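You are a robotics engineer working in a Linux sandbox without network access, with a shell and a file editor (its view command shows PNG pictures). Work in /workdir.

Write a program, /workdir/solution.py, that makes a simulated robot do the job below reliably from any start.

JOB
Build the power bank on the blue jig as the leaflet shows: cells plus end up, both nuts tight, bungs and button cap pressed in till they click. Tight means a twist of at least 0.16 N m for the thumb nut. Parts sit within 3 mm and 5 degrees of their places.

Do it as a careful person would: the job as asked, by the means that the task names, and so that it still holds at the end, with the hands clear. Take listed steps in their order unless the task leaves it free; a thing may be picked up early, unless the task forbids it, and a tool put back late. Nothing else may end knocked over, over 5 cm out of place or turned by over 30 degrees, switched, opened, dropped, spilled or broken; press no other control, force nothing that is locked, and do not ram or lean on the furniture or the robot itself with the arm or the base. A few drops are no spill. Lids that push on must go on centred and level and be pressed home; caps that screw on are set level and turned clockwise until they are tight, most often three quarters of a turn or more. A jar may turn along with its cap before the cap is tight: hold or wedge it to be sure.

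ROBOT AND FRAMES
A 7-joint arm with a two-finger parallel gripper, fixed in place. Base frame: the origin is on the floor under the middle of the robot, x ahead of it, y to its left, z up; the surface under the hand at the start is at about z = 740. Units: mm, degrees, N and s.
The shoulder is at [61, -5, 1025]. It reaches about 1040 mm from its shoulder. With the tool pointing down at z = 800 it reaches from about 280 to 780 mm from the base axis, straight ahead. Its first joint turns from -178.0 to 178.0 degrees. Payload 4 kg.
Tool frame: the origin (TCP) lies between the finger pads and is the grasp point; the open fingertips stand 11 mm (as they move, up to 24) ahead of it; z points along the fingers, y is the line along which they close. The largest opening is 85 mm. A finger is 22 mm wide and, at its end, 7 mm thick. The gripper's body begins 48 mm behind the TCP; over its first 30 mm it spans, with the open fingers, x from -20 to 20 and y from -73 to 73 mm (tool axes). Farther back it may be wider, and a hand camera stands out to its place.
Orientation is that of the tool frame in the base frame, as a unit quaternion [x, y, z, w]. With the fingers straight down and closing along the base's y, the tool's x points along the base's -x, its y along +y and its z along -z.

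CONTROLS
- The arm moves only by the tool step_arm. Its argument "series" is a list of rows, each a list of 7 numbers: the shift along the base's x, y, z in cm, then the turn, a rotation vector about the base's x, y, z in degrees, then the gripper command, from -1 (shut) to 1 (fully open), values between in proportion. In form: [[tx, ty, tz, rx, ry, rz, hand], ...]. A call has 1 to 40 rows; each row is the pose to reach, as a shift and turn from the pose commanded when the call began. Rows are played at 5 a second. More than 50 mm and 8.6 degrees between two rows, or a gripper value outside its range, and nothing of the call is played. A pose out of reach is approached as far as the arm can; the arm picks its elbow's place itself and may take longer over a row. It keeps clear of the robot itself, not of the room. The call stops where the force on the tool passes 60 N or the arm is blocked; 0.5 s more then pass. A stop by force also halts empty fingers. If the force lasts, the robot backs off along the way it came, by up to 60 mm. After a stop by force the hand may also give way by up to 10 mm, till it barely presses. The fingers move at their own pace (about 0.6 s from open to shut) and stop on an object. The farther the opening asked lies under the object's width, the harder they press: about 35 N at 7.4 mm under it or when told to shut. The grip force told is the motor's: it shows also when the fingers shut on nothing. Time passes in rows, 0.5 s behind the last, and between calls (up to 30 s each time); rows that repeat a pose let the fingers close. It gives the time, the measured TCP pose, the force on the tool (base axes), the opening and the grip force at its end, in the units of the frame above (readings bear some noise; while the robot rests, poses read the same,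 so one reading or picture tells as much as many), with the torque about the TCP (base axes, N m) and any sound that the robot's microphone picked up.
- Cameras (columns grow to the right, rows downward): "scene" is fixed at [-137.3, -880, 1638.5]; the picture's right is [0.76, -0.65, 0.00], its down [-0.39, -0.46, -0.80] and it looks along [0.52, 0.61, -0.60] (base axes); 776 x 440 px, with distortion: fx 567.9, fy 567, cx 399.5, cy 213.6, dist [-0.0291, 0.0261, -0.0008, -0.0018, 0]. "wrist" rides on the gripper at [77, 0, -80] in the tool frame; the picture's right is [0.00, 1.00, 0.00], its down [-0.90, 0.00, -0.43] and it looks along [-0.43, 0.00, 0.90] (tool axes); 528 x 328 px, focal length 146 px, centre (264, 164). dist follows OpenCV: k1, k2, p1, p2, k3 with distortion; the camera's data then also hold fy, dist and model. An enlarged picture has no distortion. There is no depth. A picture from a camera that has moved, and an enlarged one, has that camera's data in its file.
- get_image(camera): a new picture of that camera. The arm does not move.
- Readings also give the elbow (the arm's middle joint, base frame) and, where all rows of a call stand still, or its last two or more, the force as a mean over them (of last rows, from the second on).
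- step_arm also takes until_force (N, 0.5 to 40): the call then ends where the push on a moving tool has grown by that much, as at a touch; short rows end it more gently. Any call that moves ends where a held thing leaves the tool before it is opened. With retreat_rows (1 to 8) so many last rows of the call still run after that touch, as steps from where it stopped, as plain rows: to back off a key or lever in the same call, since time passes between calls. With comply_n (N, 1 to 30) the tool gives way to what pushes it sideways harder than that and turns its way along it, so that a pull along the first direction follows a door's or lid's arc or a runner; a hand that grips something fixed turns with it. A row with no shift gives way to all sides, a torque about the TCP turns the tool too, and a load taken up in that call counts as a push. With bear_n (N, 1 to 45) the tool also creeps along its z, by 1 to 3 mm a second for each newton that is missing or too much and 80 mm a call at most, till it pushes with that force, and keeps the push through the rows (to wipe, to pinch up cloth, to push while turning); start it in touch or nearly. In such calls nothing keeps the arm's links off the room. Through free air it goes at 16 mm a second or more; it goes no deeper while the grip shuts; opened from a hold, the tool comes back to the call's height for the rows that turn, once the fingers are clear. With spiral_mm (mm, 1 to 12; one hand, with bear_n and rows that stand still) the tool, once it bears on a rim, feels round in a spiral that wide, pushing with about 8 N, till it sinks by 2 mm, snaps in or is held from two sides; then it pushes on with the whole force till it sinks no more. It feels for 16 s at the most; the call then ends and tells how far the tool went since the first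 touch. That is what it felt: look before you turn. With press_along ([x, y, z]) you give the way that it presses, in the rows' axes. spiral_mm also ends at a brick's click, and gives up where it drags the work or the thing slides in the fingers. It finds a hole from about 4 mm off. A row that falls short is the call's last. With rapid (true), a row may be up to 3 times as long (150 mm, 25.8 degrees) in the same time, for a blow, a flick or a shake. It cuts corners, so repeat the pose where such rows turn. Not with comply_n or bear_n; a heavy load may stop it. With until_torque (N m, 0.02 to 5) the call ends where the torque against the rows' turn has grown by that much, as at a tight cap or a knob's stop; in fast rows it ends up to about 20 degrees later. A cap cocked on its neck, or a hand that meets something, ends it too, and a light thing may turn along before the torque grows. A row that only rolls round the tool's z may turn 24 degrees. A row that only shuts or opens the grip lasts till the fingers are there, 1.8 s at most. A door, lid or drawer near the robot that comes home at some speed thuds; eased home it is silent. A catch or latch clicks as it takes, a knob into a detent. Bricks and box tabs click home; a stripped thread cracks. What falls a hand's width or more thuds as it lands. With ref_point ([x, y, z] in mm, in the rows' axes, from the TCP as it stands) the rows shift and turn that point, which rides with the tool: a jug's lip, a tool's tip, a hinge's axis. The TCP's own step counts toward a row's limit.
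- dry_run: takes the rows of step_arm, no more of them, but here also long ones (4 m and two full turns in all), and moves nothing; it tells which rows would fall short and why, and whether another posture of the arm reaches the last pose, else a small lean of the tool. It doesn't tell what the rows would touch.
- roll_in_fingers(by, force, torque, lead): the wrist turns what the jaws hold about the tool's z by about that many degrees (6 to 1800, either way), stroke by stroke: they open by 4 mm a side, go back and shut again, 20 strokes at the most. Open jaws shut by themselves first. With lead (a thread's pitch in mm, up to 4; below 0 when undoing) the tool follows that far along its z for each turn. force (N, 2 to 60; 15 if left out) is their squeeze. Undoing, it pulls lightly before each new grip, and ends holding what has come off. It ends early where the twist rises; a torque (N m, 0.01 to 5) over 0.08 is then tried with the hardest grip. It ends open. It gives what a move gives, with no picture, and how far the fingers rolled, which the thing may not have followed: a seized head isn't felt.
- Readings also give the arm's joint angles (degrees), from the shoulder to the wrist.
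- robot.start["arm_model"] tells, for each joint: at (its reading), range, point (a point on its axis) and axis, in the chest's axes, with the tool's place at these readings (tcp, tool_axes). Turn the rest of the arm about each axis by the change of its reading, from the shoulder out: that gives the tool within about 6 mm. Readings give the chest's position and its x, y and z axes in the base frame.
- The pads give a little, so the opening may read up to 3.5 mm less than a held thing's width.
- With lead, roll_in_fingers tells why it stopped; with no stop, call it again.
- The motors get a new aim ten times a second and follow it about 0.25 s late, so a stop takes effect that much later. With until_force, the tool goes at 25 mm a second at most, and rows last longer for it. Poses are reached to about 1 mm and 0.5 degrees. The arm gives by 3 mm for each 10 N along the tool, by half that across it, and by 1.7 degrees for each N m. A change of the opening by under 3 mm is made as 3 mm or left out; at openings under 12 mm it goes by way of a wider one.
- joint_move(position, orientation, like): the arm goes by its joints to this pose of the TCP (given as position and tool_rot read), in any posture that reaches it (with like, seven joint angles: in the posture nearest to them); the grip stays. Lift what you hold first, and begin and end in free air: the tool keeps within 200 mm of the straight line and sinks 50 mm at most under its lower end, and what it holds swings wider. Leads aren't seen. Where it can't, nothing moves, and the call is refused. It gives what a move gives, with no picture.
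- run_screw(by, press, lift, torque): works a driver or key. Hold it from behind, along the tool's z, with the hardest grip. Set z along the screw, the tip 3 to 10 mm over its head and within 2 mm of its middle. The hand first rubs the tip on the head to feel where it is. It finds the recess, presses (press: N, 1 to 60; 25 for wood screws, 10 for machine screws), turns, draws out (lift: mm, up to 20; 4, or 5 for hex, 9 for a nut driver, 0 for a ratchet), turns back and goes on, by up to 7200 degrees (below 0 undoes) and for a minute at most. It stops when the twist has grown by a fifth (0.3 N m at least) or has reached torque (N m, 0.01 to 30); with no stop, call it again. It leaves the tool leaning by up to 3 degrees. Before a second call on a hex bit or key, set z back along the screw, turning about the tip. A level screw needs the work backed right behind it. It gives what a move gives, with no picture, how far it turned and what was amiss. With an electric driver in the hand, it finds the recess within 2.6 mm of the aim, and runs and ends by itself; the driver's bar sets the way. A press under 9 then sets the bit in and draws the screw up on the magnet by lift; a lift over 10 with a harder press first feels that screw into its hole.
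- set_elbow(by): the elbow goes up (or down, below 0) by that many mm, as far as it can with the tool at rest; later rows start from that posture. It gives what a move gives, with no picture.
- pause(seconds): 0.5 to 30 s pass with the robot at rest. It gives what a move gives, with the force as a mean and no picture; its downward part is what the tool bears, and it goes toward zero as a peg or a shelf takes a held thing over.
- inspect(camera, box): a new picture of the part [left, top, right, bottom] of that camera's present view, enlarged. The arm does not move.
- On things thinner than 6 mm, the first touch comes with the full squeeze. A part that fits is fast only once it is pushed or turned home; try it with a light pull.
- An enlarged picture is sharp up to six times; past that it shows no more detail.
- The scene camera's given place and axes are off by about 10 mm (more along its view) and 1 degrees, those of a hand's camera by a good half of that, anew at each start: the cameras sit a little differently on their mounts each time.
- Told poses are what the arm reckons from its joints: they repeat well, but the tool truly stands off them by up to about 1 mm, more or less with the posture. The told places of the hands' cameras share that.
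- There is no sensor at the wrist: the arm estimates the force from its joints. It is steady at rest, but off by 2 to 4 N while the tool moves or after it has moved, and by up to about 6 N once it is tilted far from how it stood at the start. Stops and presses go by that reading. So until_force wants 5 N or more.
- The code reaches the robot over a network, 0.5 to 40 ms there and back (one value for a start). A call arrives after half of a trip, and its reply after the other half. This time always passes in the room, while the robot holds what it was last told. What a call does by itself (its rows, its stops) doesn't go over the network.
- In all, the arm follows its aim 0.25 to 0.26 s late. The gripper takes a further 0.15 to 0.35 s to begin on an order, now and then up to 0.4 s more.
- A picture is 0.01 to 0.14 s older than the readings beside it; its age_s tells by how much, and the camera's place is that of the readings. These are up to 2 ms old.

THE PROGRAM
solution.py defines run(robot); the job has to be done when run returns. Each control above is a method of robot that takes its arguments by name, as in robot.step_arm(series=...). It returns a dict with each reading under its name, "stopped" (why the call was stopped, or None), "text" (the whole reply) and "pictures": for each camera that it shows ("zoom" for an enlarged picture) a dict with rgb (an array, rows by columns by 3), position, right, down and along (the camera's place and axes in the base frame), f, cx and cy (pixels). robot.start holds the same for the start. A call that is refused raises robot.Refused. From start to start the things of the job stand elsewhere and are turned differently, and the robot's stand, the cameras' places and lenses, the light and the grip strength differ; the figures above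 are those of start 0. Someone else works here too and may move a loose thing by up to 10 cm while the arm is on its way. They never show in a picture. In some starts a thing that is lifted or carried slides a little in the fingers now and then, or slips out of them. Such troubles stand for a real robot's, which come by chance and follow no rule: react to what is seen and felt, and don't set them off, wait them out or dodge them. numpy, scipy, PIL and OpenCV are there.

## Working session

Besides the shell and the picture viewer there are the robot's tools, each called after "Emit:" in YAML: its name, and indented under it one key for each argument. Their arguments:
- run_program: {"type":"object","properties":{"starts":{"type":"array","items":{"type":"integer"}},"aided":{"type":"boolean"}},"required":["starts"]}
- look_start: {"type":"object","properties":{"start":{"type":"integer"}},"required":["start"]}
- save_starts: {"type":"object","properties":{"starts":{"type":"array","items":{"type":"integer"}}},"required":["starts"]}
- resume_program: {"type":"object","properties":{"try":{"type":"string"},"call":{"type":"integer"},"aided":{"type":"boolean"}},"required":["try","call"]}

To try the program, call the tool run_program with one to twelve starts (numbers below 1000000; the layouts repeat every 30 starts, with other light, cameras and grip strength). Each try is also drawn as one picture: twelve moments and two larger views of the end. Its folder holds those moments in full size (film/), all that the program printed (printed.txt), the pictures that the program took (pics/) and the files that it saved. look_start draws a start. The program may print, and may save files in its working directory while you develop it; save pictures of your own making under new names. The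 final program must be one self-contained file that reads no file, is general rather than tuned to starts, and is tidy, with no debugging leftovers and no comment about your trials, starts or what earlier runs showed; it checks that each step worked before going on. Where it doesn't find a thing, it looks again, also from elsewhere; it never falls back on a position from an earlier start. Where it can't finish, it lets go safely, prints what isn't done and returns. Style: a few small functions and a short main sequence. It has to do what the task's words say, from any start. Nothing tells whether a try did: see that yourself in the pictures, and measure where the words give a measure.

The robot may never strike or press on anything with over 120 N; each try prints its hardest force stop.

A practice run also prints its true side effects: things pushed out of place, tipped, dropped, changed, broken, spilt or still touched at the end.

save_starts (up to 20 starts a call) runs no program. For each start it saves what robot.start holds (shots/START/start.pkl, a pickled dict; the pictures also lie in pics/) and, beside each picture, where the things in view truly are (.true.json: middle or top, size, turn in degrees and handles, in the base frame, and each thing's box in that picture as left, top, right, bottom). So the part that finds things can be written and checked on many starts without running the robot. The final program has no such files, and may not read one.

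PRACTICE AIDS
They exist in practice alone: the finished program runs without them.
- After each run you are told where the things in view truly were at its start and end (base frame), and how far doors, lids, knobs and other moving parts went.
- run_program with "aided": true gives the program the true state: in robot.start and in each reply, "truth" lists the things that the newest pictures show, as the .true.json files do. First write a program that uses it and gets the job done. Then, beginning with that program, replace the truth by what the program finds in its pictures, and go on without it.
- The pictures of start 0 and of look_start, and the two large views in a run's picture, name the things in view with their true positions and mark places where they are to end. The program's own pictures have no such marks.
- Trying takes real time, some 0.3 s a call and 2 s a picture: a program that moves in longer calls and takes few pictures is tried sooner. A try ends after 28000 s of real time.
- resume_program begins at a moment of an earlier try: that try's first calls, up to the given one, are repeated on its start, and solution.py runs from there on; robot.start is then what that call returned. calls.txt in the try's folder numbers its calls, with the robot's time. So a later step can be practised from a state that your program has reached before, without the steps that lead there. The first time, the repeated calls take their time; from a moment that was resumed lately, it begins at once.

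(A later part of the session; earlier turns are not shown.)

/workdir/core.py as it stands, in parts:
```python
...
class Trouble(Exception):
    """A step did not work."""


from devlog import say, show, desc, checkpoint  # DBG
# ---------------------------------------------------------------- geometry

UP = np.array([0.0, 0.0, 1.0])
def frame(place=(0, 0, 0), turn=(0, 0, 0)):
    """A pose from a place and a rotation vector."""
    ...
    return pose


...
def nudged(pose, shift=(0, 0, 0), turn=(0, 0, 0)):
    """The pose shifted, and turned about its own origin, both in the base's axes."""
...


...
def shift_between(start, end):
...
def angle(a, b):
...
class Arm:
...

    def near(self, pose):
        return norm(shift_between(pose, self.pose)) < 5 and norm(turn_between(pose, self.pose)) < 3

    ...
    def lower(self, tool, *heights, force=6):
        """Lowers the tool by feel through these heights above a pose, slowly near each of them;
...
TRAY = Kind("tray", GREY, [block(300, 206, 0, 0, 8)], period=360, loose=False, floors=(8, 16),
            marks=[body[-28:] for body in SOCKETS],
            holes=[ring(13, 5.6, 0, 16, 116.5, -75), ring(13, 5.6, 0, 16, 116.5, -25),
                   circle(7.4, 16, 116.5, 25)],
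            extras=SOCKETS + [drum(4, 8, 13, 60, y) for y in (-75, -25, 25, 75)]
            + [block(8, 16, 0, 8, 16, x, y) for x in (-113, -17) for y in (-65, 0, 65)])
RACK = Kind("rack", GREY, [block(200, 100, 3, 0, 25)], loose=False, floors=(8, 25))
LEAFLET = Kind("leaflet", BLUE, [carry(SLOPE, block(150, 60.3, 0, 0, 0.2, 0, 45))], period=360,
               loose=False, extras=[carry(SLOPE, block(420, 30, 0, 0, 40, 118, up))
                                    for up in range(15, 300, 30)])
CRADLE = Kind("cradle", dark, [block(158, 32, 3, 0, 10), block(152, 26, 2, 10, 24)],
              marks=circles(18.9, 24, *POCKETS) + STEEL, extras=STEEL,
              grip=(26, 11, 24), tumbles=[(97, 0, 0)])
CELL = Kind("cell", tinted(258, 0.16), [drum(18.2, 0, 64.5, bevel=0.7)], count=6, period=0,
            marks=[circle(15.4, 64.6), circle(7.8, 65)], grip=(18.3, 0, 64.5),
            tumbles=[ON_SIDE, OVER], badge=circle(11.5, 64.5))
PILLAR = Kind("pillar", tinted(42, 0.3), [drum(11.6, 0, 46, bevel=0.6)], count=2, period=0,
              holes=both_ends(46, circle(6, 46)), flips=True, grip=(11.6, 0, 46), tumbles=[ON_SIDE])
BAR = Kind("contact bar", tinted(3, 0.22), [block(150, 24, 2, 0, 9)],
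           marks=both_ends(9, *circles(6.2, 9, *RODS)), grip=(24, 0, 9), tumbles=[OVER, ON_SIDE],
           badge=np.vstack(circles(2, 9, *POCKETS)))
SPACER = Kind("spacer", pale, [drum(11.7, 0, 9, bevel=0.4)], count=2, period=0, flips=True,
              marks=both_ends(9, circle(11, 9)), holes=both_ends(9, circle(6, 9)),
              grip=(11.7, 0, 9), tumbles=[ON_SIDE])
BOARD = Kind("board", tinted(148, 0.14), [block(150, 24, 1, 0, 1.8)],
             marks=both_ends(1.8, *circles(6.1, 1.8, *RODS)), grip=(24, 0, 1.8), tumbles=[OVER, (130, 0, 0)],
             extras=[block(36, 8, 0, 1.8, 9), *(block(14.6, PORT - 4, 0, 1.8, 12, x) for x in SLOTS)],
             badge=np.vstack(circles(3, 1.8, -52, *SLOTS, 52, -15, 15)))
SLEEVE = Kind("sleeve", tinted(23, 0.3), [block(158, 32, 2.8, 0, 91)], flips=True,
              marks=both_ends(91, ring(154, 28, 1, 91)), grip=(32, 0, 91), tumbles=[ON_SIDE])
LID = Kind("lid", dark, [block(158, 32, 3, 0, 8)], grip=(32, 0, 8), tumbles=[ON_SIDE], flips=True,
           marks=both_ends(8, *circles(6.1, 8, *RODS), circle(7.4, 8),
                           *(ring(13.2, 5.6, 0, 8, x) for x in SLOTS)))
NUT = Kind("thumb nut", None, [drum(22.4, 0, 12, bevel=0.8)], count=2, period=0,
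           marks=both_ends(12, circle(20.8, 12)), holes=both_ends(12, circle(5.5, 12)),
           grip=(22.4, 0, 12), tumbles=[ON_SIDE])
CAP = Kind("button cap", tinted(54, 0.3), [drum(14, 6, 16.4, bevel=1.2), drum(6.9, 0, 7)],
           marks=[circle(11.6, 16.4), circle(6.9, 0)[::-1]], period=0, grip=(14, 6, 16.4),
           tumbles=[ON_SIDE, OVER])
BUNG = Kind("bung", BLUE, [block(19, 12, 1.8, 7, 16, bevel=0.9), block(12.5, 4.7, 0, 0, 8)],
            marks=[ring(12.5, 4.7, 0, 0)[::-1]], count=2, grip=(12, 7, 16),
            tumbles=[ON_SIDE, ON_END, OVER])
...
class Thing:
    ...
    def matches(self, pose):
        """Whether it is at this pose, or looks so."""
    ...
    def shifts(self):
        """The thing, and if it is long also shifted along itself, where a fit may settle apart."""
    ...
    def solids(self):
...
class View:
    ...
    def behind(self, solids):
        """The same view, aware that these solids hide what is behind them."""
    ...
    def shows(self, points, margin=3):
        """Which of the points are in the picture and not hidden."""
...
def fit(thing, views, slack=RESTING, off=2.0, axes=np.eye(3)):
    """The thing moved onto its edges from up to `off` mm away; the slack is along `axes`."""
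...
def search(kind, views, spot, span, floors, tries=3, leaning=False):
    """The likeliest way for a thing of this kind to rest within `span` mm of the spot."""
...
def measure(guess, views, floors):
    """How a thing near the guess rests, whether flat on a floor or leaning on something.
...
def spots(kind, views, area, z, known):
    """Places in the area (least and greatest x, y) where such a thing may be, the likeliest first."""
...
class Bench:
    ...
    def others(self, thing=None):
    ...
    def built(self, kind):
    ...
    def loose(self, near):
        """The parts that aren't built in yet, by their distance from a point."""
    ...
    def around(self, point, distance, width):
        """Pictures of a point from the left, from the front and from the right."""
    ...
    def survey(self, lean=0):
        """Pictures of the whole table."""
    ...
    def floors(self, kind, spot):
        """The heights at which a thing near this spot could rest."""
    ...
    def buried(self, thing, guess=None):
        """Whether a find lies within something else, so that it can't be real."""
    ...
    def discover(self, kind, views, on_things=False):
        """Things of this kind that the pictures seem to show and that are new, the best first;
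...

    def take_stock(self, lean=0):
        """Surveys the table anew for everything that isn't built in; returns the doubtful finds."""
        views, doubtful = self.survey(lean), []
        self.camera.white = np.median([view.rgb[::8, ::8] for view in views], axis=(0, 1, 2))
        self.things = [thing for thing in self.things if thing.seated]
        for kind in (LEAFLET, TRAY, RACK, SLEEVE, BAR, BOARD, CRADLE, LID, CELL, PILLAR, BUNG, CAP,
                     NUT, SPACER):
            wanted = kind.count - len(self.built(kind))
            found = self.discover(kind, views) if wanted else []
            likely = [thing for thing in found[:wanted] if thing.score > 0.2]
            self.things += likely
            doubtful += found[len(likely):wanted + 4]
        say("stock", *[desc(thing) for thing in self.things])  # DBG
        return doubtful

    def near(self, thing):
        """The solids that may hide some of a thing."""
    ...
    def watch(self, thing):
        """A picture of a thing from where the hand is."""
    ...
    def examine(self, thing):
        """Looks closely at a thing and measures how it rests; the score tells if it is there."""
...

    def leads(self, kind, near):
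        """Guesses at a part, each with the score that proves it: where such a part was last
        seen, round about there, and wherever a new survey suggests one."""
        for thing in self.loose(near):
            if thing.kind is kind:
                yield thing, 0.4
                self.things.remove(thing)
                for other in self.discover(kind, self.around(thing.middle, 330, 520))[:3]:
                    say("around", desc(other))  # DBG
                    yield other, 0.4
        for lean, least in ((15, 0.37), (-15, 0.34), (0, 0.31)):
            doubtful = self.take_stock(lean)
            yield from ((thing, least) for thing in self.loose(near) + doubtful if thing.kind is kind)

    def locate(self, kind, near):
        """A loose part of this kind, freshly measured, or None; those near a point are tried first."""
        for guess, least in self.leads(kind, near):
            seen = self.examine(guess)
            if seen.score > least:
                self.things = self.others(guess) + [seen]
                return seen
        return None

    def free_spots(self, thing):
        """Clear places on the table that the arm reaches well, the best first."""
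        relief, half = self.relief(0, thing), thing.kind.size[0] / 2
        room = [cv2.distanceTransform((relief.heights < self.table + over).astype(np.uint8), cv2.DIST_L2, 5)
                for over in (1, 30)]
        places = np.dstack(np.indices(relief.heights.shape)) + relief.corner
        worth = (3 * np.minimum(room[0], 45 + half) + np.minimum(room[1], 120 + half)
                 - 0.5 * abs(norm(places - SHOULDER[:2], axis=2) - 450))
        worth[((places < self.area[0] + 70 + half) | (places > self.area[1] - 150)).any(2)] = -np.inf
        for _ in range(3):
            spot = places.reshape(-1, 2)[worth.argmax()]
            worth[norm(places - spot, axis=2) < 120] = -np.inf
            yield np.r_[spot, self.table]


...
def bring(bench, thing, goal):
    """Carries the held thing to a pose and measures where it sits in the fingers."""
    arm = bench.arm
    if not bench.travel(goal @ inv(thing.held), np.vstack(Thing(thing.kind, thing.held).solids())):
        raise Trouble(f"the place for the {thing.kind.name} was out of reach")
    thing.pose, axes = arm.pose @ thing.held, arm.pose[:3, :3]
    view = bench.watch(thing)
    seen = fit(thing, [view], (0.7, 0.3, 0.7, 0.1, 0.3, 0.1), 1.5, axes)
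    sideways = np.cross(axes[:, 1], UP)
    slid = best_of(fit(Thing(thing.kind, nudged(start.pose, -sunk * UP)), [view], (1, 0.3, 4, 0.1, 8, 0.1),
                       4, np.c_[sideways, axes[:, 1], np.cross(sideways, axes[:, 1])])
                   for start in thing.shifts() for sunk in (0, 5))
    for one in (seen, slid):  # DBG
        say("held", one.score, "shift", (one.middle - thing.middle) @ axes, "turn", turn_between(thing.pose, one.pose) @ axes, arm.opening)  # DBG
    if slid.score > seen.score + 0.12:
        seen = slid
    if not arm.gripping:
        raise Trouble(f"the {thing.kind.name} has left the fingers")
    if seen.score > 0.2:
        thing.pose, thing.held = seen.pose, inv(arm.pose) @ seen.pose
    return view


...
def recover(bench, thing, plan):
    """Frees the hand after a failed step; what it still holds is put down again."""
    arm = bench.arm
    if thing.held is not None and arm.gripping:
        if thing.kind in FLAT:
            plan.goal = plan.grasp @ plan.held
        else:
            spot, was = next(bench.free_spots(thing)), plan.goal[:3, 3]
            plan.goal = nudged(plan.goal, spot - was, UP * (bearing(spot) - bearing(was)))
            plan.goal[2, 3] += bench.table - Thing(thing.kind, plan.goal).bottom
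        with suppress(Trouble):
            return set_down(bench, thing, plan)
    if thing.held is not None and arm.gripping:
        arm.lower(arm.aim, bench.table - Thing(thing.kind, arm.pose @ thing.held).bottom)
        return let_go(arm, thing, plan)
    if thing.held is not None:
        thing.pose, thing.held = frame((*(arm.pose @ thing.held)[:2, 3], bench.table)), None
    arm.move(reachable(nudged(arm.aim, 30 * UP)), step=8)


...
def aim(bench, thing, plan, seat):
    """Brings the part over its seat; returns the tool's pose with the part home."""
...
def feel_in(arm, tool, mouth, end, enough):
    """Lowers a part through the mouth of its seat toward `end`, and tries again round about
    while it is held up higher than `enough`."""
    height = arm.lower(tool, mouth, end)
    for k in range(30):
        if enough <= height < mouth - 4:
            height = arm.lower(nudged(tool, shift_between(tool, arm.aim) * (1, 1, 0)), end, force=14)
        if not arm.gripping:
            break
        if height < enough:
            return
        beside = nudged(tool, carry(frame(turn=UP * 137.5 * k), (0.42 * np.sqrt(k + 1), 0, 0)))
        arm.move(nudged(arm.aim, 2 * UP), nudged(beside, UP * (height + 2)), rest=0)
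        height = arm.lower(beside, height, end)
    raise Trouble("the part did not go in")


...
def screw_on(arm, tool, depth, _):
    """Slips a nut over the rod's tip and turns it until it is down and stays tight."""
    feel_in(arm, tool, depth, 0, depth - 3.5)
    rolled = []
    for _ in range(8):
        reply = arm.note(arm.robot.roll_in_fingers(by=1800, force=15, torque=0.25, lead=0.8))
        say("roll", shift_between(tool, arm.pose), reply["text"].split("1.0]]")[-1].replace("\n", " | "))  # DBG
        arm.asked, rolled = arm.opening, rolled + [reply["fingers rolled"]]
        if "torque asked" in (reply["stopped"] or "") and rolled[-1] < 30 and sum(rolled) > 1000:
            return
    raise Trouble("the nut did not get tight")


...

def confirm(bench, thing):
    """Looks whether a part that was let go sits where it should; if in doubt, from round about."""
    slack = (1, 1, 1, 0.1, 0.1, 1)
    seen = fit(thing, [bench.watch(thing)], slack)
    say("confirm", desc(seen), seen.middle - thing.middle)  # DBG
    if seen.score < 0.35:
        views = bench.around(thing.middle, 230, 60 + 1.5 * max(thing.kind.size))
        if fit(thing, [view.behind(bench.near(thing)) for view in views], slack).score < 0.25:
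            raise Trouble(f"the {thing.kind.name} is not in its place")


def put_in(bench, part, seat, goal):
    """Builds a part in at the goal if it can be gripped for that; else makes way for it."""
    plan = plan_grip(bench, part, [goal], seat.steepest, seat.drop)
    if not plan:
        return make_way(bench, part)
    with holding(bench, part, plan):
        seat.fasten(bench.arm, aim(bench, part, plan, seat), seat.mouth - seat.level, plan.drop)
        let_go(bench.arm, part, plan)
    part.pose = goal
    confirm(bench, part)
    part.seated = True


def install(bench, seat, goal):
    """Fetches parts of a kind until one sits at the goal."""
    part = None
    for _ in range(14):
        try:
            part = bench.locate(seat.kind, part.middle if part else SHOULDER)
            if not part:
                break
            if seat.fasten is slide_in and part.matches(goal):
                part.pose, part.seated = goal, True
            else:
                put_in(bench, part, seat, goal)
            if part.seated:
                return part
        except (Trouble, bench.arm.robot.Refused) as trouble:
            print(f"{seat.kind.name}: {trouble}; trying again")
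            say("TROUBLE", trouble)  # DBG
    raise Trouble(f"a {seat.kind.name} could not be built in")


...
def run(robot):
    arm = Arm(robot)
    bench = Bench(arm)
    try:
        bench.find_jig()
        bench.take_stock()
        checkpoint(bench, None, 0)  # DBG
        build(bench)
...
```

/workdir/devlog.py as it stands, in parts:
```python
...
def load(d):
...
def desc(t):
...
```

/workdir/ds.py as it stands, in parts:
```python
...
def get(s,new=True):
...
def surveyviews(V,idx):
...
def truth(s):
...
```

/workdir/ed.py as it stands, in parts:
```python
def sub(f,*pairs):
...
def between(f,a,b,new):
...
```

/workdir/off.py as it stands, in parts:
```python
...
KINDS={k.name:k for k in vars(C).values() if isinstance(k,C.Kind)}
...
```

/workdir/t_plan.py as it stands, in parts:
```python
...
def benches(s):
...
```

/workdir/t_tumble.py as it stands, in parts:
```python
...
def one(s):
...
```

```bash
cd /workdir && cat dev_solution.py devlog.py resume.py stress.py off.py ed.py build.py tt.sh; cat t_disc.py t_plan.py; ls runs
```

```text
import sys,os,time,pickle,traceback
sys.path.insert(0,'/workdir')
import devlog, core, cv2
cv2.setNumThreads(1)
MODE='stress'
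def run(robot):
    r=devlog.Logged(robot)
    try:
        if robot.start['time_s']<1: __import__(MODE).run(r)
        else:
            import resume; resume.run(r)
    except RuntimeError as e: print(e)
    except Exception: traceback.print_exc(file=sys.stdout)
    finally: r.save()
"""Development wrapper: records every call and reply."""
import pickle, os, time, numpy as np
def pack(r):
    import cv2
    r=dict(r); r['pictures']={k:{**v,'rgb':cv2.imencode('.png',v['rgb'])[1]} for k,v in r.get('pictures',{}).items()}; return r
class Logged:
    def __init__(self, robot):
        CURRENT[0]=self; self._r=robot; self.start=robot.start; self.Refused=robot.Refused; self.log=[('start',{},pack(robot.start))]; self.t0=time.time()
    def __getattr__(self,name):
        f=getattr(self._r,name)
        def call(**kw):
            r=f(**kw); self.log.append((name,kw,pack(r)))
            if time.time()-self.t0>LIMIT[0]: raise RuntimeError('dev time limit')
            return r
        return call
    def save(self):
        import cv2
        out=self.log
        pickle.dump(out,open('log.pkl','wb'))
        print('real time',round(time.time()-self.t0),'cpu',round(time.process_time()),'MB',__import__('resource').getrusage(0).ru_maxrss//1024,'calls',len(out),'pics',sum(len(r['pictures']) for _,_,r in out))
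def load(d):
    import cv2
    L=pickle.load(open(d+'/log.pkl','rb'))
    for n,kw,r in L:
        for v in r['pictures'].values(): v['rgb']=cv2.imdecode(v['rgb'],1)
    return L
LIMIT=[6000]; TR=[0]; CURRENT=[None]; SHOWN=[]
def say(*a):
    n=len(CURRENT[0].log)-1 if CURRENT[0] else 0
    s=f'[{n}] '+' '.join(str(np.round(x,2).tolist()) if isinstance(x,(np.ndarray,float,list,tuple)) else str(x) for x in a)
    if CURRENT[0]: open('trace.txt','a').write(s+'\n')
    else: print(s)
    if a[0]=='=====': TR[0]=0
    if a[0]=='TROUBLE':
        TR[0]+=1
        if TR[0]>=6: raise RuntimeError('dev trouble limit')
def desc(t):
    m=t.middle; P=t.pose
    return f"{t.kind.name.split()[-1]}({m[0]:.1f},{m[1]:.1f},{m[2]:.1f} y{np.degrees(np.arctan2(P[1,0],P[0,0])):.1f} t{np.degrees(np.arccos(np.clip(P[2,2],-1,1))):.1f} s{t.score:.2f})"
def show(view,*things):
    """Draws the things (first green, last magenta) on the view."""
    import cv2
    if not CURRENT[0]: return
    im=np.clip(view.rgb,0,255).astype(np.uint8)
    for t,col in zip(things,[(0,255,0),(255,0,255)][-len(things):]):
        P=view.outline(t.kind,t.pose,110)[0]@t.pose[:3,:3].T+t.pose[:3,3]
        for p in view.project(P[view.shows(P)]): cv2.circle(im,tuple((p*16).astype(int)),10,col,-1,cv2.LINE_AA,4)
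    n=len(CURRENT[0].log)-1; SHOWN.append(n); k=SHOWN.count(n)
    cv2.imwrite(f'v{n:04d}_{k}.jpg',im[...,::-1])
def checkpoint(bench,seat,x):
    if not CURRENT[0]: return
    n=len(CURRENT[0].log)-1
    try: D=pickle.load(open('checkpoints.pkl','rb'))
    except Exception: D={}
    D[n]=dict(things=[(t.kind.name,t.pose,t.score,t.seated) for t in bench.things],mount=bench.camera.mount,white=bench.camera.white,table=bench.table,area=bench.area,asked=bench.arm.asked,done=(seat.kind.name if seat else None,x))
    pickle.dump(D,open('checkpoints.pkl','wb')); say('checkpoint',n)
"""Continues from a checkpoint named in /workdir/resume.txt: '<run dir> <call>'."""
import pickle, core as C, devlog
KINDS={k.name:k for k in vars(C).values() if isinstance(k,C.Kind)}
def restore(robot):
    d,n=open('/workdir/resume.txt').read().split()[:2]
    S=pickle.load(open(f'/workdir/runs/{d}/checkpoints.pkl','rb'))[int(n)]
    arm=C.Arm(robot); b=C.Bench(arm); arm.asked=S['asked']
    b.things=[C.Thing(KINDS[k],p,s,z) for k,p,s,z in S['things']]; b.jig=b.things[0]; b.jig.seated=True
    b.table,b.area,b.camera.mount,b.camera.white=S['table'],S['area'],S['mount'],S['white']
    return b
def run(robot):
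    b=restore(robot)
    try: C.build(b)
    except (C.Trouble,robot.Refused) as t: print('Not done:',t)
    b.arm.move(C.reachable(C.nudged(b.arm.aim,100*C.UP)))
"""Practice only: lets carried parts fall at random, to exercise the recovery."""
import numpy as np, core as C
from devlog import say
P=dict(cradle=.6,cell=.2,pillar=.3,spacer=.3,board=.7,sleeve=.6,lid=.6); P['contact bar']=.6
class Dropper:
    def __init__(s,robot):
        s.r=robot; s.start=robot.start; s.Refused=robot.Refused; s.left=None
    def __getattr__(s,n): return getattr(s.r,n)
    def step_arm(s,series,**kw):
        if s.left is None or kw or len(series)<5: 
            s.left=None if kw else s.left
            return s.r.step_arm(series=series,**kw)
        k=s.left; 
        if k>len(series)-3: s.left-=len(series); s.left=max(s.left,0); return s.r.step_arm(series=series)
        s.left=None; rows=[list(r) for r in series[:k+3]]; g=rows[0][6]
        for r in rows[k:]: r[6]=min(1,g+0.55)
        s.r.step_arm(series=rows); r=dict(s.r.step_arm(series=[[0]*6+[g]]*3)); say('INJECT',r['position'],r['opening'])
        r['stopped']='injected: the held thing left the tool'; return r
def run(robot):
    d=Dropper(robot); rng=np.random.default_rng(int(robot.start['pictures']['scene']['rgb'].sum())); done=set()
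    take,let_go=C.take,C.let_go
    def take2(bench,thing,plan):
        take(bench,thing,plan); key=thing.kind.name,len(bench.built(thing.kind))
        if key not in done and rng.random()<P.get(thing.kind.name,.25): d.left=int(rng.integers(0,14))
        done.add(key)
    def let_go2(*a): d.left=None; let_go(*a)
    C.take,C.let_go=take2,let_go2
    C.run(d)
"""Offline helpers: rebuild views from a logged run."""
import glob,types,numpy as np,cv2
from devlog import load
from ml import sheet
import core as C
def replay(d):
    L=load(d); robot=types.SimpleNamespace(start=L[0][2]); arm=C.Arm(robot); cam=C.Camera(arm); out={}
    for i,(n,kw,r) in enumerate(L):
        if 'position' in r: arm.note(r)
        if 'zoom' in r['pictures'] and kw.get('camera')=='wrist': out[i]=C.View(cam,r['pictures']['zoom']); out[i].i=i; out[i].raw=r['pictures']['zoom']['rgb']
    return cam,out
def survey(s):
    cam,v=replay(glob.glob(f'/workdir/runs/01[12]_start{s}')[0]); v=list(v.values()); return cam,v[:15],v[15:]
X,Y=np.mgrid[1000:150:-1,780:-700:-1]
def ortho(views,z=745):
    P=np.dstack([X,Y,np.full(X.shape,z)]); best=np.full(X.shape,9.); out=np.zeros(X.shape+(3,),np.uint8)
    for v in views:
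        p=v.project(P).astype(np.float32); d=(abs(p-(264,164))/(264,164)).max(2); m=(d<best)&(d<1); best[m]=d[m]
        out[m]=cv2.remap(v.raw,p[...,0],p[...,1],cv2.INTER_LINEAR)[m]
    return out
def draw(v,things,crop=None):
    im=v.raw.copy()
    for t in things:
        if (C.carry(C.inv(v.eye),t.middle)[2]<20): continue
        P,n,rim=v.outline(t.kind,t.pose,90); P=C.carry(t.pose,P)
        for p in v.project(P[v.shows(P)]): cv2.circle(im,tuple((p*16).astype(int)),6,(255,0,255),-1,cv2.LINE_AA,4)
    if crop:
        c=v.project(things[0].middle); im=cv2.getRectSubPix(im,(crop,crop*328//528),tuple(map(float,c)))
    return im
def desc(t): 
    m=t.middle; return f"{t.kind.name[-6:]}({m[0]:.1f},{m[1]:.1f},{m[2]:.1f}) yaw{C.heading(t.pose[:3,0]):.1f} tilt{C.angle(t.pose[:3,2],C.UP):.0f} s{t.score:.2f}"
def calibrated(s):
    cam,vs,cs=survey(s)
    cam.white=np.median(np.vstack([v.rgb[::8,::8].reshape(-1,3) for v in vs]),0).astype(np.float32)
    p=next(C.spots(C.JIG,vs,np.array([(400,-300),(700,400)]),750,[])); jig=C.search(C.JIG,[v for v in vs if v.shows(p[None],-30)[0]],p,40,[740])
    near=[v for v in vs if v.shows(jig.middle[None],-30)[0]]
    jig=C.calibrate(cam,jig,cs+near)
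    return cam,vs,cs,jig
def bench_of(s):
    cam,vs,cs,jig=calibrated(s); b=C.Bench(cam.arm); b.camera=cam; jig.pose[2,3]=740; b.jig=jig; b.things=[jig]; b.area=jig.middle[:2]+C.TABLE
    return b,vs
KINDS={k.name:k for k in vars(C).values() if isinstance(k,C.Kind)}
def known(s):
    import pickle
    b,vs=bench_of(s); b.things=[C.Thing(KINDS[n],p,sc) for n,p,sc in pickle.load(open(f'/tmp/things{s}.pkl','rb'))]; b.jig=b.things[0]; return b,vs
def bench_at(run,n=None):
    """The bench as at a checkpoint, and all views of the run by call number."""
    import pickle
    d=sorted(glob.glob('/workdir/runs/'+run+'*'))[0]; cam,V=replay(d); D=pickle.load(open(d+'/checkpoints.pkl','rb')); S=D[n or min(D)]
    b=C.Bench(cam.arm); b.camera=cam; b.things=[C.Thing(KINDS[k],p,s,z) for k,p,s,z in S['things']]; b.jig=b.things[0]; b.jig.seated=True
    b.table,b.area,cam.mount,cam.white=S['table'],S['area'],S['mount'],S['white']
    return b,V
def sub(f,*pairs):
    f='/workdir/src/'+f.removesuffix('.py')+'.py' if f[0].isdigit() else f
    s=open(f).read()
    for a,b in zip(pairs[::2],pairs[1::2]):
        assert a in s,(f,a); s=s.replace(a,b)
    open(f,'w').write(s)
def between(f,a,b,new):
    f='/workdir/src/'+f.removesuffix('.py')+'.py' if f[0].isdigit() else f
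    s=open(f).read(); i=s.index(a); j=s.index(b,i) if b else len(s)
    open(f,'w').write(s[:i]+new+s[j:])
"""Concatenates src/*.py into core.py (development module)."""
import glob
src=''.join(open(f).read() for f in sorted(glob.glob('/workdir/src/*.py')))
open('/workdir/core.py','w').write(src.rstrip()+'\n')
print(len(src.splitlines()),'lines')
#!/bin/bash
# tt.sh run from-pattern count : trace with repeated 'lower' lines squeezed
f=$(ls -d runs/$1*|head -1)/trace.txt
awk -v a="$2" -v b="$3" '{n=substr($1,2)+0} n>=a&&n<=b{ if($2=="lower"){c++; if(c<=3)print; else {last=$0}} else {if(c>3)print "   ...(" c " lowers) " last; c=0; print}}' $f | cut -c1-${4:-190}
"""Stock-taking on the dataset with the current code; result cached in /tmp/stock<s>.pkl"""
from ds import *
import time
C.say=lambda *a:None
NAMES={'cradle':'cell cradle','cell':'round cell','pillar':'brass pillar','contact bar':'contact bar','spacer':'nylon spacer','board':'booster board','sleeve':'case sleeve','lid':'port lid','thumb nut':'thumb nut'}
def one(s):
    cv2.setNumThreads(1); t0=time.time(); b,V,idx=get(s); vs=surveyviews(V,idx); b.survey=lambda lean=0:vs; b.jig.seated=True; T=truth(s)
    D=b.take_stock(); o=f'{s}:'
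    for k in (C.LEAFLET,C.TRAY,C.RACK,C.SLEEVE,C.BAR,C.BOARD,C.CRADLE,C.LID,C.CELL,C.PILLAR,C.BUNG,C.CAP,C.NUT,C.SPACER):
        f=[t for t in b.things if t.kind is k]; d=[t.score for t in D if t.kind is k]
        o+=f" {k.name.split()[-1][:4]} {f[-1].score*100 if f else 0:.0f}/{max(d+[0])*100:.0f}"
        if len(f)<k.count: o+='MISSING'
        for t in T:
            if t['name']==NAMES.get(k.name):
                d=min([norm((g.middle-t['centre'])[:2]) for g in f]+[999])
                if d>3: o+=f'[ERR{d:.0f}]'
    pickle.dump([(t.kind.name,t.pose,t.score) for t in b.things],open(f'/tmp/stock{s}.pkl','wb'))
    return o+f' {time.time()-t0:.0f}s'
if __name__=='__main__':
    from multiprocessing import Pool
    for o in Pool(2).imap(one,[int(a) for a in sys.argv[1:]] or S): print(o,flush=True)
from ds import *
import time
C.say=lambda *a:None
def benches(s):
    if s in S:
        b=bench_at(f'020_start{s}')[0]; b.things=[C.Thing(KINDS[n],p,sc) for n,p,sc in pickle.load(open(f'/tmp/stock{s}.pkl','rb'))]; return b
    if s in (1,2,4,5): return bench_at(f'019_start{s}')[0]
    b=C.Bench(C.Arm(types.SimpleNamespace(start=pickle.load(open(f'shots/{s}/start.pkl','rb')))))
    b.things=[C.Thing(KINDS[n],p,sc) for n,p,sc in pickle.load(open(f'/tmp/things{s}.pkl','rb'))]; b.jig=b.things[0]; b.area=b.jig.middle[:2]+C.TABLE; return b
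def pd(p): return f"c{p.cost:.1f} w{p.width:.0f} {p.play} d{p.drop:.1f} z{p.grasp[:3,2].round(1)}>{(p.goal@C.inv(p.held))[:3,2].round(1)} h{p.held[:3,3].round(0)}"
def one(s):
    cv2.setNumThreads(1); b=benches(s); base=b.jig.pose@C.frame((0,0,12)); o=f'{s}:'; T=time.time(); C_=[]
    for t in b.things:
        if t.kind in (C.CELL,C.CAP) and t.pose[2,2]<-.9: t.pose=t.pose@C.frame(t.kind.middle,(180,0,0))@C.frame(-t.kind.middle)
    for seat in C.SEATS:
        for x in seat.places:
            L=[t for t in b.loose(C.SHOULDER) if t.kind is seat.kind]
            if not L: o+=' NONE '+seat.kind.name; continue
            t=L[0]; g=base@C.frame((x,0,seat.level))
            for k in range(3):
                t0=time.time(); p=C.plan_grip(b,t,[g],seat.steepest,seat.drop)
                if p: break
                m=C.plan_move(b,t); o+='' if m and m.cost<(6.5 if t.kind is C.BUNG else 5) and k<2 else f'\n   move{k} {t.kind.name[-5:]}{t.middle[:2].round()} t{C.angle(t.pose[:3,2],C.UP):.0f} {m and pd(m)} {time.time()-t0:.0f}s'
                if not m: break
                t.pose=m.goal
            if p and (p.cost>6 or len(sys.argv)>1): o+=f'\n   {desc(t)} {pd(p)}'
            t.pose=g; t.seated=True
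    return o+f' ({time.time()-T:.0f}s)'
if __name__=='__main__':
    from multiprocessing import Pool
    for o in Pool(2).imap(one,[int(a) for a in sys.argv[1:]] or [s for s in range(19) if s!=15]): print(o,flush=True)
002_start0
003_start0
004_start0
005_start0
006_start0
008_start0
009_start0
010_start0
011_start0
011_start1
011_start2
011_start3
011_start4
011_start5
011_start6
011_start7
011_start8
011_start9
012_start10
012_start11
012_start12
012_start13
012_start14
012_start15
012_start16
012_start17
012_start18
012_start19
013_start0
014_start0
015_start0
016_start0
017_start0
018_start0
019_start1
019_start2
019_start3
019_start4
019_start5
019_start6
020_start11
020_start13
020_start14
020_start16
020_start18
020_start3
020_start6
020_start7
020_start8
020_start9
021_start3
021_start6
022_start1
022_start10
022_start11
022_start13
022_start14
022_start2
022_start4
022_start5
022_start7
022_start8
023_start3
023_start6
023_start7
024_start30
024_start31
024_start32
024_start34
024_start35
024_start38
024_start39
024_start40
024_start41
024_start42
024_start45
024_start47
```

View /workdir/start0/pics/000_scene.png

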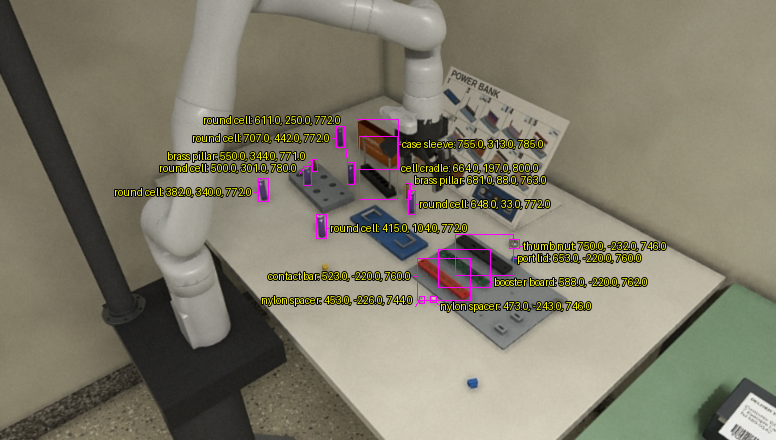

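```bash
cd /workdir && cp -r src old/src_025 && cat > /tmp/e1.py <<'EOF'
import sys; sys.path.insert(0,'/workdir')
from ed import *
between('50_bench','    def take_stock(self','    def near(self','''    def take_stock(self, views):
        """Finds anew everything that isn't built in; returns the doubtful finds."""
        self.camera.white = np.median([view.rgb[::8, ::8] for view in views], axis=(0, 1, 2))
        self.things, doubtful = [thing for thing in self.things if thing.seated], []
        for kind in (LEAFLET, TRAY, RACK, SLEEVE, BAR, BOARD, CRADLE, LID, CELL, PILLAR, BUNG, CAP,
                     NUT, SPACER):
            wanted = kind.count - len(self.built(kind))
            found = self.discover(kind, views) if wanted else []
            likely = [thing for thing in found[:wanted] if thing.score > 0.2]
            self.things += likely
            doubtful += found[len(likely):wanted + 4]
        say("stock", *[desc(thing) for thing in self.things])  # DBG
        return doubtful

''')
between('50_bench','    def leads(self','    def free_spots','''    def leads(self, kind, near):
        """Guesses at a part, each with the score that proves it: where such a part was last
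        seen, round about there, and wherever a new survey suggests one."""
        for thing in self.loose(near):
            if thing.kind is kind:
                if thing.score:
                    yield thing, 0.4
                self.things.remove(thing)
                views = self.around(thing.middle, 330, 520)
                for on_things in (False, True):
                    for other in self.discover(kind, views, on_things)[:3]:
                        say("around", on_things, desc(other))  # DBG
                        if other.score > 0.15 + 0.07 * on_things:
                            yield other, 0.4 + 0.05 * on_things
        for lean, least in ((15, 0.4), (-15, 0.36), (0, 0.32)):
            views = self.survey(lean)
            doubtful = self.take_stock(views)
            yield from ((thing, least) for thing in self.loose(near) + doubtful if thing.kind is kind)
            yield from ((thing, least) for thing in self.discover(kind, views, True)[:4])

    def locate(self, kind, near):
        """A loose part of this kind, freshly measured, or None; those near a point are tried first."""
        for guess, least in self.leads(kind, near):
            seen = self.examine(guess)
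            if seen.score > least + 0.2 * self.buried(seen, guess):
                self.things = self.others(guess) + [seen]
                return seen
        return None

''')
sub('70_work','bench.take_stock()','bench.take_stock(bench.survey())',
'''        thing.pose, thing.held = frame((*(arm.pose @ thing.held)[:2, 3], bench.table)), None
''','''        thing.pose, thing.held, thing.score = frame((*(arm.pose @ thing.held)[:2, 3], bench.table)), None, 0
''',
'''                   for start in thing.shifts() for sunk in (0, 5))''','''                   for start in thing.shifts() for sunk in (0, 5, 10))''',
'''    if slid.score > seen.score + 0.12:''','''    if slid.score > seen.score + (0.12 if seen.score > 0.3 else 0.05):''',
'''    while it is held up higher than `enough`."""
    height = arm.lower(tool, mouth, end)
    for k in range(30):
        if enough <= height < mouth - 4:
            height = arm.lower(nudged(tool, shift_between(tool, arm.aim) * (1, 1, 0)), end, force=14)
        if not arm.gripping:
            break
        if height < enough:
            return
''','''    while it is held up higher than `enough`; returns the height at which it ended."""
    height, jams = arm.lower(tool, mouth, end), 0
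    for k in range(30):
        if enough <= height < mouth - 4:
            height = arm.lower(nudged(tool, shift_between(tool, arm.aim) * (1, 1, 0)), end, force=14)
            jams += 1
        if not arm.gripping or jams > 7:
            break
        if height < enough:
            return height
''',
'''    feel_in(arm, tool, depth, 0, depth - 3.5)
''','''    if feel_in(arm, tool, depth, 0, depth - 3.5) < 2:
        raise UpsideDown("it found no thread")
''',
'''        seat.fasten(bench.arm, aim(bench, part, plan, seat), seat.mouth - seat.level, plan.drop)
''','''        try:
            seat.fasten(bench.arm, aim(bench, part, plan, seat), seat.mouth - seat.level, plan.drop)
        except UpsideDown:
            part.held, plan.goal = part.held @ part.kind.flip, plan.goal @ part.kind.flip
            raise
''','for _ in range(14):','for _ in range(25):')
between('70_work','def confirm(','def put_in','''def confirm(bench, thing):
    """Looks whether a part that was let go sits where it should; if in doubt, from round about."""
    seen = fit(thing, [bench.watch(thing)], (1, 1, 1, 0.1, 0.1, 1))
    say("confirm", desc(seen), seen.middle - thing.middle)  # DBG
    if seen.score > 0.42 and seen.matches(thing.pose):
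        return
    views = [view.behind(bench.near(thing))
             for view in bench.around(thing.middle, 230, 60 + 1.5 * max(thing.kind.size))]
    seen = fit(thing, views, (1, 1, 1, 0.1, 0.1, 1))
    rival = measure(thing, views, bench.floors(thing.kind, thing.middle))
    say("confirm again", desc(seen), desc(rival))  # DBG
    if not rival.matches(thing.pose) and seen.score < max(0.25, rival.score - 0.05):
        raise Trouble(f"the {thing.kind.name} is not in its place")


''')
sub('00_head','''    """A step did not work."""
''','''    """A step did not work."""


class UpsideDown(Trouble):
    """A part turned out to be the wrong way up."""
''')
EOF
python /tmp/e1.py && python build.py && sed -i 's/vs=surveyviews(V,idx); b.survey=lambda lean=0:vs;/vs=surveyviews(V,idx);/; s/b.take_stock()/b.take_stock(vs)/' t_disc.py && cat ds.py t_tumble.py && time python t_disc.py
```

```text
1570 lines
"""The dataset of run 020 with the new calibration."""
import sys,pickle,json; sys.path.insert(0,'/workdir')
from off import *
from numpy.linalg import norm
np.set_printoptions(precision=2,suppress=True,linewidth=170)
S=(3,6,7,8,9,11,13,14,16,18)
def get(s,new=True):
    b,V=bench_at(f'020_start{s}'); idx=pickle.load(open(f'runs/020_start{s}/idx.pkl','rb'))
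    old=b.camera.mount; n=sorted(V); sc=b.jig.score
    if new:
        cam=b.camera; cam.mount=C.MOUNT; vs=[V[k] for k in n[:5]]+[v for v in surveyviews(V,idx) if v.shows(b.jig.middle[None],10)[0]]; v=V[idx['fingers'][0][0]]
        say=C.show; C.show=lambda *a:None
        jig=C.calibrate(cam,b.jig,vs,8); f=C.align(cam,v); jig=C.calibrate(cam,jig,vs,.01); b.things[0]=b.jig=jig
        b.info=(sc,jig.score,f.score,C.shift_between(v.tool,f.pose),jig.middle)
    return b,V,idx
def surveyviews(V,idx):
    return [V[k] for k in sorted(V) if idx['fingers'][-1][0]<k<min(v[0] for k,v in idx.items() if k!='fingers')]
def truth(s):
    return json.load(open(f'shots/{s}/pics/000_scene.true.json'))['things']
if __name__=='__main__':
    ims=[]
    for s in S:
        b,V,idx=get(s); print(s,*[np.round(x,2) for x in b.info])
        if s in (3,7,13,16):
            for k,t in enumerate(b.things):
                if t.kind in (C.CAP,) or t.kind is C.BUNG and b.things[k+1].kind is C.CAP or t.kind is C.SPACER and k==len(b.things)-1:
                    for n in idx[k]: ims.append(cv2.getRectSubPix(V[n].raw,(190,190),tuple(map(float,V[n].project(t.middle)))))
    sheet(ims,['']*len(ims),'/tmp/m.png',9,0.8)
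from t_plan import *
def one(s):
    cv2.setNumThreads(1); b=benches(s); o=f'{s}:'; rng=np.random.default_rng(s)
    for kind,turn in ((C.CRADLE,(97,0,0)),(C.SLEEVE,(90,0,0)),(C.BAR,(180,0,0)),(C.BAR,(90,0,0)),(C.LID,(180,0,0))):
        t=next(t for t in b.things if t.kind is kind); was=t.pose; spot=list(b.free_spots(t))[rng.integers(3)]
        t.pose=C.frame(spot,C.UP*rng.uniform(0,360))@kind.resting(turn); t0=time.time(); m=C.plan_move(b,t)
        o+=f'\n  {kind.name[-6:]}{turn[0]} {t.middle[:2].round()} {m and pd(m)} tilt{m and C.angle(m.goal[:3,2],C.UP):.0f} {time.time()-t0:.0f}s' if m else f'\n  {kind.name}{turn[0]} NONE {t.middle[:2].round()} {time.time()-t0:.0f}s'; t.pose=was
    return o
if __name__=='__main__':
    from multiprocessing import Pool
    for o in Pool(2).imap(one,[int(a) for a in sys.argv[1:]]): print(o,flush=True)
3: leaf 52/27 tray 55/20 rack 59/18 slee 65/24 bar 71/26 boar 61/26 crad 70/35 lid 58/22 cell 57/0 pill 74/25 bung 62/0 cap 60/0 nut 57/43 spac 61/28 63s
6: leaf 54/25 tray 48/17 rack 52/18 slee 60/23 bar 77/25 boar 71/24 crad 73/26 lid 52/22 cell 61/0 pill 76/24 bung 74/0 cap 58/0 nut 65/48 spac 57/34 56s
7: leaf 60/26 tray 61/15 rack 56/18 slee 72/32 bar 68/22 boar 60/21 crad 74/25 lid 59/21 cell 58/0 pill 70/21 bung 65/0 cap 58/0 nut 63/37 spac 57/28 64s
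8: leaf 41/24 tray 51/15 rack 54/22 slee 63/32 bar 66/0 boar 56/21 crad 62/28 lid 59/17 cell 52/0MISSING[ERR69] pill 56/20 bung 56/0 cap 49/0 nut 57/52 spac 60/29 56s
9: leaf 56/24 tray 50/15 rack 43/16 slee 55/22 bar 61/23 boar 58/23 crad 61/24 lid 52/23 cell 49/0 pill 62/19 bung 58/0 cap 53/0 nut 52/35 spac 51/24 56s
11: leaf 40/22 tray 49/18 rack 55/18 slee 56/24 bar 66/25 boar 61/24 crad 73/29 lid 54/17 cell 55/0 pill 63/15 bung 60/0 cap 57/0 nut 61/36 spac 58/32 51s
13: leaf 59/23 tray 49/19 rack 52/15 slee 68/34 bar 79/31 boar 67/25 crad 77/25 lid 54/16 cell 59/0 pill 76/19 bung 61/0 cap 51/0 nut 38/35 spac 62/25 60s
14: leaf 57/26 tray 45/14 rack 59/19 slee 54/20 bar 65/22 boar 58/23 crad 61/23 lid 53/27 cell 49/0 pill 63/37 bung 58/0 cap 55/0 nut 61/35 spac 57/21 58s
16: leaf 49/22 tray 50/20 rack 58/18 slee 64/23 bar 72/27 boar 60/24 crad 69/29 lid 57/21 cell 59/0 pill 73/22 bung 67/0 cap 58/0 nut 66/39 spac 64/31 55s
18: leaf 43/19 tray 54/25 rack 59/20 slee 72/34 bar 57/20 boar 64/30 crad 75/28 lid 69/21 cell 54/0 pill 70/25 bung 69/0 cap 56/0 nut 60/45 spac 70/30 53s
real	4m46.921s
user	9m15.161s
sys	0m12.022s
```

```bash
cd /workdir && cat > /tmp/d.py <<'EOF'
import sys; sys.path.insert(0,'/workdir')
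from ds import *
b,V,idx=get(8); vs=surveyviews(V,idx)
b.things=[C.Thing(KINDS[n],p,sc) for n,p,sc in pickle.load(open(f'/tmp/stock8.pkl','rb'))]
for t in b.things: print(desc(t))
for t in truth(8):
    if 'cell' in t['name']: print(t['name'],t['centre'])
b.things=[t for t in b.things if t.kind in (C.JIG,C.LEAFLET, C.TRAY, C.RACK, C.SLEEVE, C.BAR, C.BOARD, C.CRADLE, C.LID)]
b.camera.white = np.median([view.rgb[::8, ::8] for view in vs], axis=(0, 1, 2))
known=[s for t in b.things if t.kind not in (C.JIG,C.TRAY,C.RACK) for s in t.solids()]
for spot in C.islice(C.spots(C.CELL,vs,b.area,775,known),14):
    near=[v for v in vs if v.shows(spot[None],-4)[0]]
    t=C.search(C.CELL,near,spot,8+.18*64.5,b.floors(C.CELL,spot),2); print(spot,len(near),desc(t),b.buried(t))
EOF
python /tmp/d.py; diff old/src_024/50_bench.py src/50_bench.py | head -80
```

```text
jig(545.9,205.0,745.5) yaw89.8 tilt0 s0.72
eaflet(785.2,82.1,766.5) yaw93.5 tilt0 s0.41
tray(590.5,-83.8,743.8) yaw-90.2 tilt1 s0.51
rack(535.4,455.1,750.8) yaw90.3 tilt0 s0.54
sleeve(802.0,568.9,783.6) yaw38.8 tilt0 s0.63
ct bar(522.3,-19.8,760.2) yaw90.1 tilt0 s0.66
board(587.8,-19.9,756.6) yaw90.2 tilt0 s0.56
cradle(665.4,458.8,751.1) yaw106.9 tilt0 s0.62
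lid(652.6,-20.2,759.7) yaw89.9 tilt0 s0.59
cell(429.1,597.0,771.4) yaw-0.9 tilt0 s0.60
cell(511.9,428.0,796.0) yaw0.3 tilt0 s0.59
cell(595.6,479.0,771.8) yaw3.2 tilt0 s0.57
cell(681.8,304.3,772.0) yaw1.6 tilt0 s0.54
cell(315.8,422.2,772.2) yaw-3.8 tilt0 s0.52
pillar(438.5,475.8,763.2) yaw2.4 tilt0 s0.63
pillar(385.2,177.1,762.3) yaw2.2 tilt1 s0.56
bung(415.8,5.5,744.9) yaw1.4 tilt90 s0.66
bung(514.2,-232.2,753.5) yaw114.4 tilt90 s0.56
on cap(834.8,-70.9,748.0) yaw-3.0 tilt0 s0.49
mb nut(771.0,-88.0,746.0) yaw3.3 tilt0 s0.59
mb nut(624.5,254.9,745.0) yaw-1.5 tilt0 s0.57
spacer(344.2,1.6,743.3) yaw2.3 tilt0 s0.63
spacer(391.0,-200.5,743.7) yaw3.1 tilt0 s0.60
cell cradle [666.0, 458.0, 800.0]
round cell [383.0, 439.0, 772.0]
round cell [316.0, 422.0, 772.0]
round cell [511.0, 430.0, 780.0]
round cell [430.0, 597.0, 772.0]
round cell [596.0, 479.0, 772.0]
round cell [682.0, 304.0, 772.0]
[426.93 594.02 775.  ] 3 cell(429.1,597.0,771.4) yaw-0.9 tilt0 s0.60 False
[590.93 476.02 775.  ] 2 cell(595.5,479.0,771.6) yaw4.4 tilt0 s0.51 False
[512.93 424.02 775.  ] 2 cell(511.9,428.0,796.0) yaw0.3 tilt0 s0.59 False
[678.93 302.02 775.  ] 3 cell(681.8,304.3,772.1) yaw1.2 tilt0 s0.54 False
[316.93 416.02 775.  ] 2 cell(315.8,422.2,772.2) yaw-3.8 tilt0 s0.52 False
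[418.93 580.02 775.  ] 2 cell(429.2,597.0,771.3) yaw3.8 tilt0 s0.58 False
[320.93 400.02 775.  ] 2 cell(315.8,422.2,772.1) yaw2.8 tilt0 s0.52 False
[504.93 438.02 775.  ] 2 cell(511.9,428.1,796.0) yaw0.6 tilt0 s0.59 False
[436.93 580.02 775.  ] 3 cell(429.1,597.0,771.4) yaw-0.5 tilt0 s0.60 False
[428.93 610.02 775.  ] 3 cell(429.0,597.0,771.5) yaw8.1 tilt0 s0.60 False
[680.93 286.02 775.  ] 3 cell(681.8,304.3,772.0) yaw1.6 tilt0 s0.54 False
[588.93 492.02 775.  ] 2 cell(595.5,478.9,771.7) yaw-1.3 tilt0 s0.51 False
[410.93 596.02 775.  ] 2 cell(429.3,597.0,771.6) yaw8.1 tilt0 s0.59 False
[666.93 314.02 775.  ] 4 cell(681.7,304.3,771.9) yaw4.0 tilt0 s0.52 False
124,127c124,138
<     def discover(self, kind, views):
<         """Things of this kind that the pictures seem to show and that are new, the best first."""
<         limit, found = 50 if kind.colour in (None, pale) else 2 * kind.count + 2, []
<         for spot in islice(spots(kind, views, self.area, self.table + kind.middle[2] + 3, self.things), limit):
---
>     def buried(self, thing, guess=None):
>         """Whether a find lies within something else, so that it can't be real."""
>         return self.relief(0, guess).depth(thing.middle) > -0.1 * min(thing.kind.size)
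> 
>     def discover(self, kind, views, on_things=False):
>         """Things of this kind that the pictures seem to show and that are new, the best first;
>         if asked, also those that lie on things among which they are hard to make out."""
>         plain, known = kind.colour in (None, pale), []
>         for thing in self.things:
>             if thing.kind.colour is kind.colour or not (on_things or thing.kind in (JIG, TRAY, RACK)):
>                 known += thing.solids()
>             elif plain and not on_things:
>                 known += thing.solids()[thing.kind is TRAY:]
>         limit, found, distinct = (50 if plain else 2 * kind.count + 2) * (1 + on_things), [], []
>         for spot in islice(spots(kind, views, self.area, self.table + kind.middle[2] + 3, known), limit):
131d141
<         ground, distinct = self.relief(0), []
133,134c143,144
<             if ground.depth(thing.middle[None])[0] < -0.1 * kind.size[2] and all(
<                     norm((thing.middle - other.middle)[:2]) > 0.9 * kind.size[1] for other in distinct):
---
>             if all(norm((thing.middle - other.middle)[:2]) > 0.9 * kind.size[1] for other in distinct
>                    ) and not self.buried(thing):
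138,140c148,149
<     def take_stock(self, lean=0):
<         """Surveys the table anew for everything that isn't built in; returns the doubtful finds."""
<         views, doubtful = self.survey(lean), []
---
>     def take_stock(self, views):
>         """Finds anew everything that isn't built in; returns the doubtful finds."""
142c151
<         self.things = [thing for thing in self.things if thing.seated]
---
>         self.things, doubtful = [thing for thing in self.things if thing.seated], []
175c184,185
<                 yield thing, 0.4
---
>                 if thing.score:
>                     yield thing, 0.4
177,181c187,195
<                 for other in self.discover(kind, self.around(thing.middle, 330, 520))[:3]:
<                     say("around", desc(other))  # DBG
<                     yield other, 0.4
<         for lean, least in ((15, 0.37), (-15, 0.34), (0, 0.31)):
<             doubtful = self.take_stock(lean)
---
>                 views = self.around(thing.middle, 330, 520)
>                 for on_things in (False, True):
>                     for other in self.discover(kind, views, on_things)[:3]:
>                         say("around", on_things, desc(other))  # DBG
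>                         if other.score > 0.15 + 0.07 * on_things:
>                             yield other, 0.4 + 0.05 * on_things
>         for lean, least in ((15, 0.4), (-15, 0.36), (0, 0.32)):
>             views = self.survey(lean)
>             doubtful = self.take_stock(views)
182a197
>             yield from ((thing, least) for thing in self.discover(kind, views, True)[:4])
188c203
<             if seen.score > least:
---
>             if seen.score > least + 0.2 * self.buried(seen, guess):
```

```bash
cd /workdir && cat > /tmp/d.py <<'EOF'
import sys; sys.path.insert(0,'/workdir')
from t_plan import *
for s in range(20):
    try: b=benches(s)
    except Exception as e: print(s,e); continue
    print(s,*[f"{t.kind.name[-4:]}:{t.bottom-740:.0f}/t{C.angle(t.pose[:3,2],C.UP):.0f}" for t in b.things if t.kind in (C.BUNG,C.CAP,C.NUT,C.SPACER,C.PILLAR) or t.kind is C.CELL and t.bottom>744])
EOF
python /tmp/d.py
```

```text
0 cell:8/t0 llar:1/t0 llar:0/t0 bung:-0/t90 bung:7/t90  cap:1/t0  nut:0/t0  nut:9/t0 acer:0/t0 acer:0/t90
1 cell:8/t0 cell:8/t0 llar:-1/t0 llar:1/t0 bung:-0/t90 bung:-0/t90  cap:-0/t180  nut:1/t0  nut:9/t0 acer:1/t0 acer:0/t0
2 cell:9/t0 cell:9/t0 cell:8/t0 llar:0/t0 llar:1/t0 bung:0/t90 bung:-1/t90  cap:-1/t180  nut:1/t0  nut:8/t90 acer:-0/t0 acer:8/t90
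3 cell:8/t0 llar:1/t0 llar:1/t0 bung:1/t90 bung:9/t90  cap:0/t0  nut:1/t0  nut:0/t0 acer:-0/t0 acer:0/t0
4 llar:1/t0 llar:0/t1 bung:9/t90 bung:-0/t90  cap:-0/t0  nut:1/t0  nut:1/t0 acer:8/t0 acer:0/t0
5 cell:8/t0 cell:8/t0 cell:7/t0 llar:1/t0 llar:0/t0 bung:0/t90 bung:0/t90  cap:-0/t0  nut:1/t0  nut:9/t0 acer:9/t0 acer:0/t0
6 llar:0/t0 llar:0/t0 bung:-1/t180 bung:-1/t90  cap:7/t0  nut:-0/t0  nut:0/t0 acer:-0/t0 acer:-1/t0
7 llar:-0/t0 llar:-1/t0 bung:7/t90 bung:7/t90  cap:8/t0  nut:-1/t0  nut:-1/t0 acer:0/t0 acer:-0/t90
8 cell:24/t0 llar:0/t0 llar:-1/t1 bung:-1/t90 bung:7/t90  cap:-0/t0  nut:0/t0  nut:-1/t0 acer:-1/t0 acer:-1/t0
9 cell:7/t0 llar:0/t0 llar:0/t1 bung:-1/t90 bung:-0/t90  cap:-0/t0  nut:0/t0  nut:8/t0 acer:-0/t0 acer:-1/t0
10 cell:8/t0 cell:8/t0 llar:0/t0 llar:-1/t0 bung:-0/t90 bung:-0/t90  cap:-0/t0  nut:-0/t0  nut:1/t0 acer:-1/t0 acer:8/t0
11 cell:7/t0 cell:7/t0 llar:-0/t0 llar:-0/t0 bung:-0/t90 bung:-0/t90  cap:-1/t0  nut:8/t0  nut:0/t0 acer:0/t0 acer:-1/t0
12 cell:8/t0 cell:10/t0 llar:-0/t0 llar:1/t0 bung:2/t90 bung:-0/t90  cap:2/t0  nut:2/t0  nut:10/t0 acer:2/t0 acer:2/t0
13 cell:8/t0 llar:-0/t0 llar:-0/t0 bung:-0/t90 bung:8/t90  cap:-1/t0  nut:0/t0  nut:7/t90 acer:-0/t0 acer:-1/t0
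14 cell:8/t0 llar:-0/t0 llar:-0/t0 bung:-1/t90 bung:8/t90  cap:0/t0  nut:8/t0  nut:-0/t0 acer:-0/t0 acer:-0/t0
15 [Errno 2] No such file or directory: '/tmp/things15.pkl'
16 cell:8/t0 llar:-1/t0 llar:-0/t0 bung:-1/t90 bung:-0/t90  cap:-0/t0  nut:-1/t0  nut:1/t0 acer:9/t0 acer:-0/t0
17 cell:8/t0 llar:-0/t0 llar:-0/t0 bung:-0/t90 bung:-0/t90  cap:-1/t0  nut:0/t0  nut:0/t0 acer:-0/t0 acer:-0/t0
18 cell:24/t0 cell:7/t0 llar:-1/t0 llar:-1/t0 bung:-1/t90 bung:-1/t90  cap:-1/t0  nut:-1/t0  nut:8/t0 acer:8/t0 acer:-0/t0
19 [Errno 2] No such file or directory: '/tmp/things19.pkl'
```

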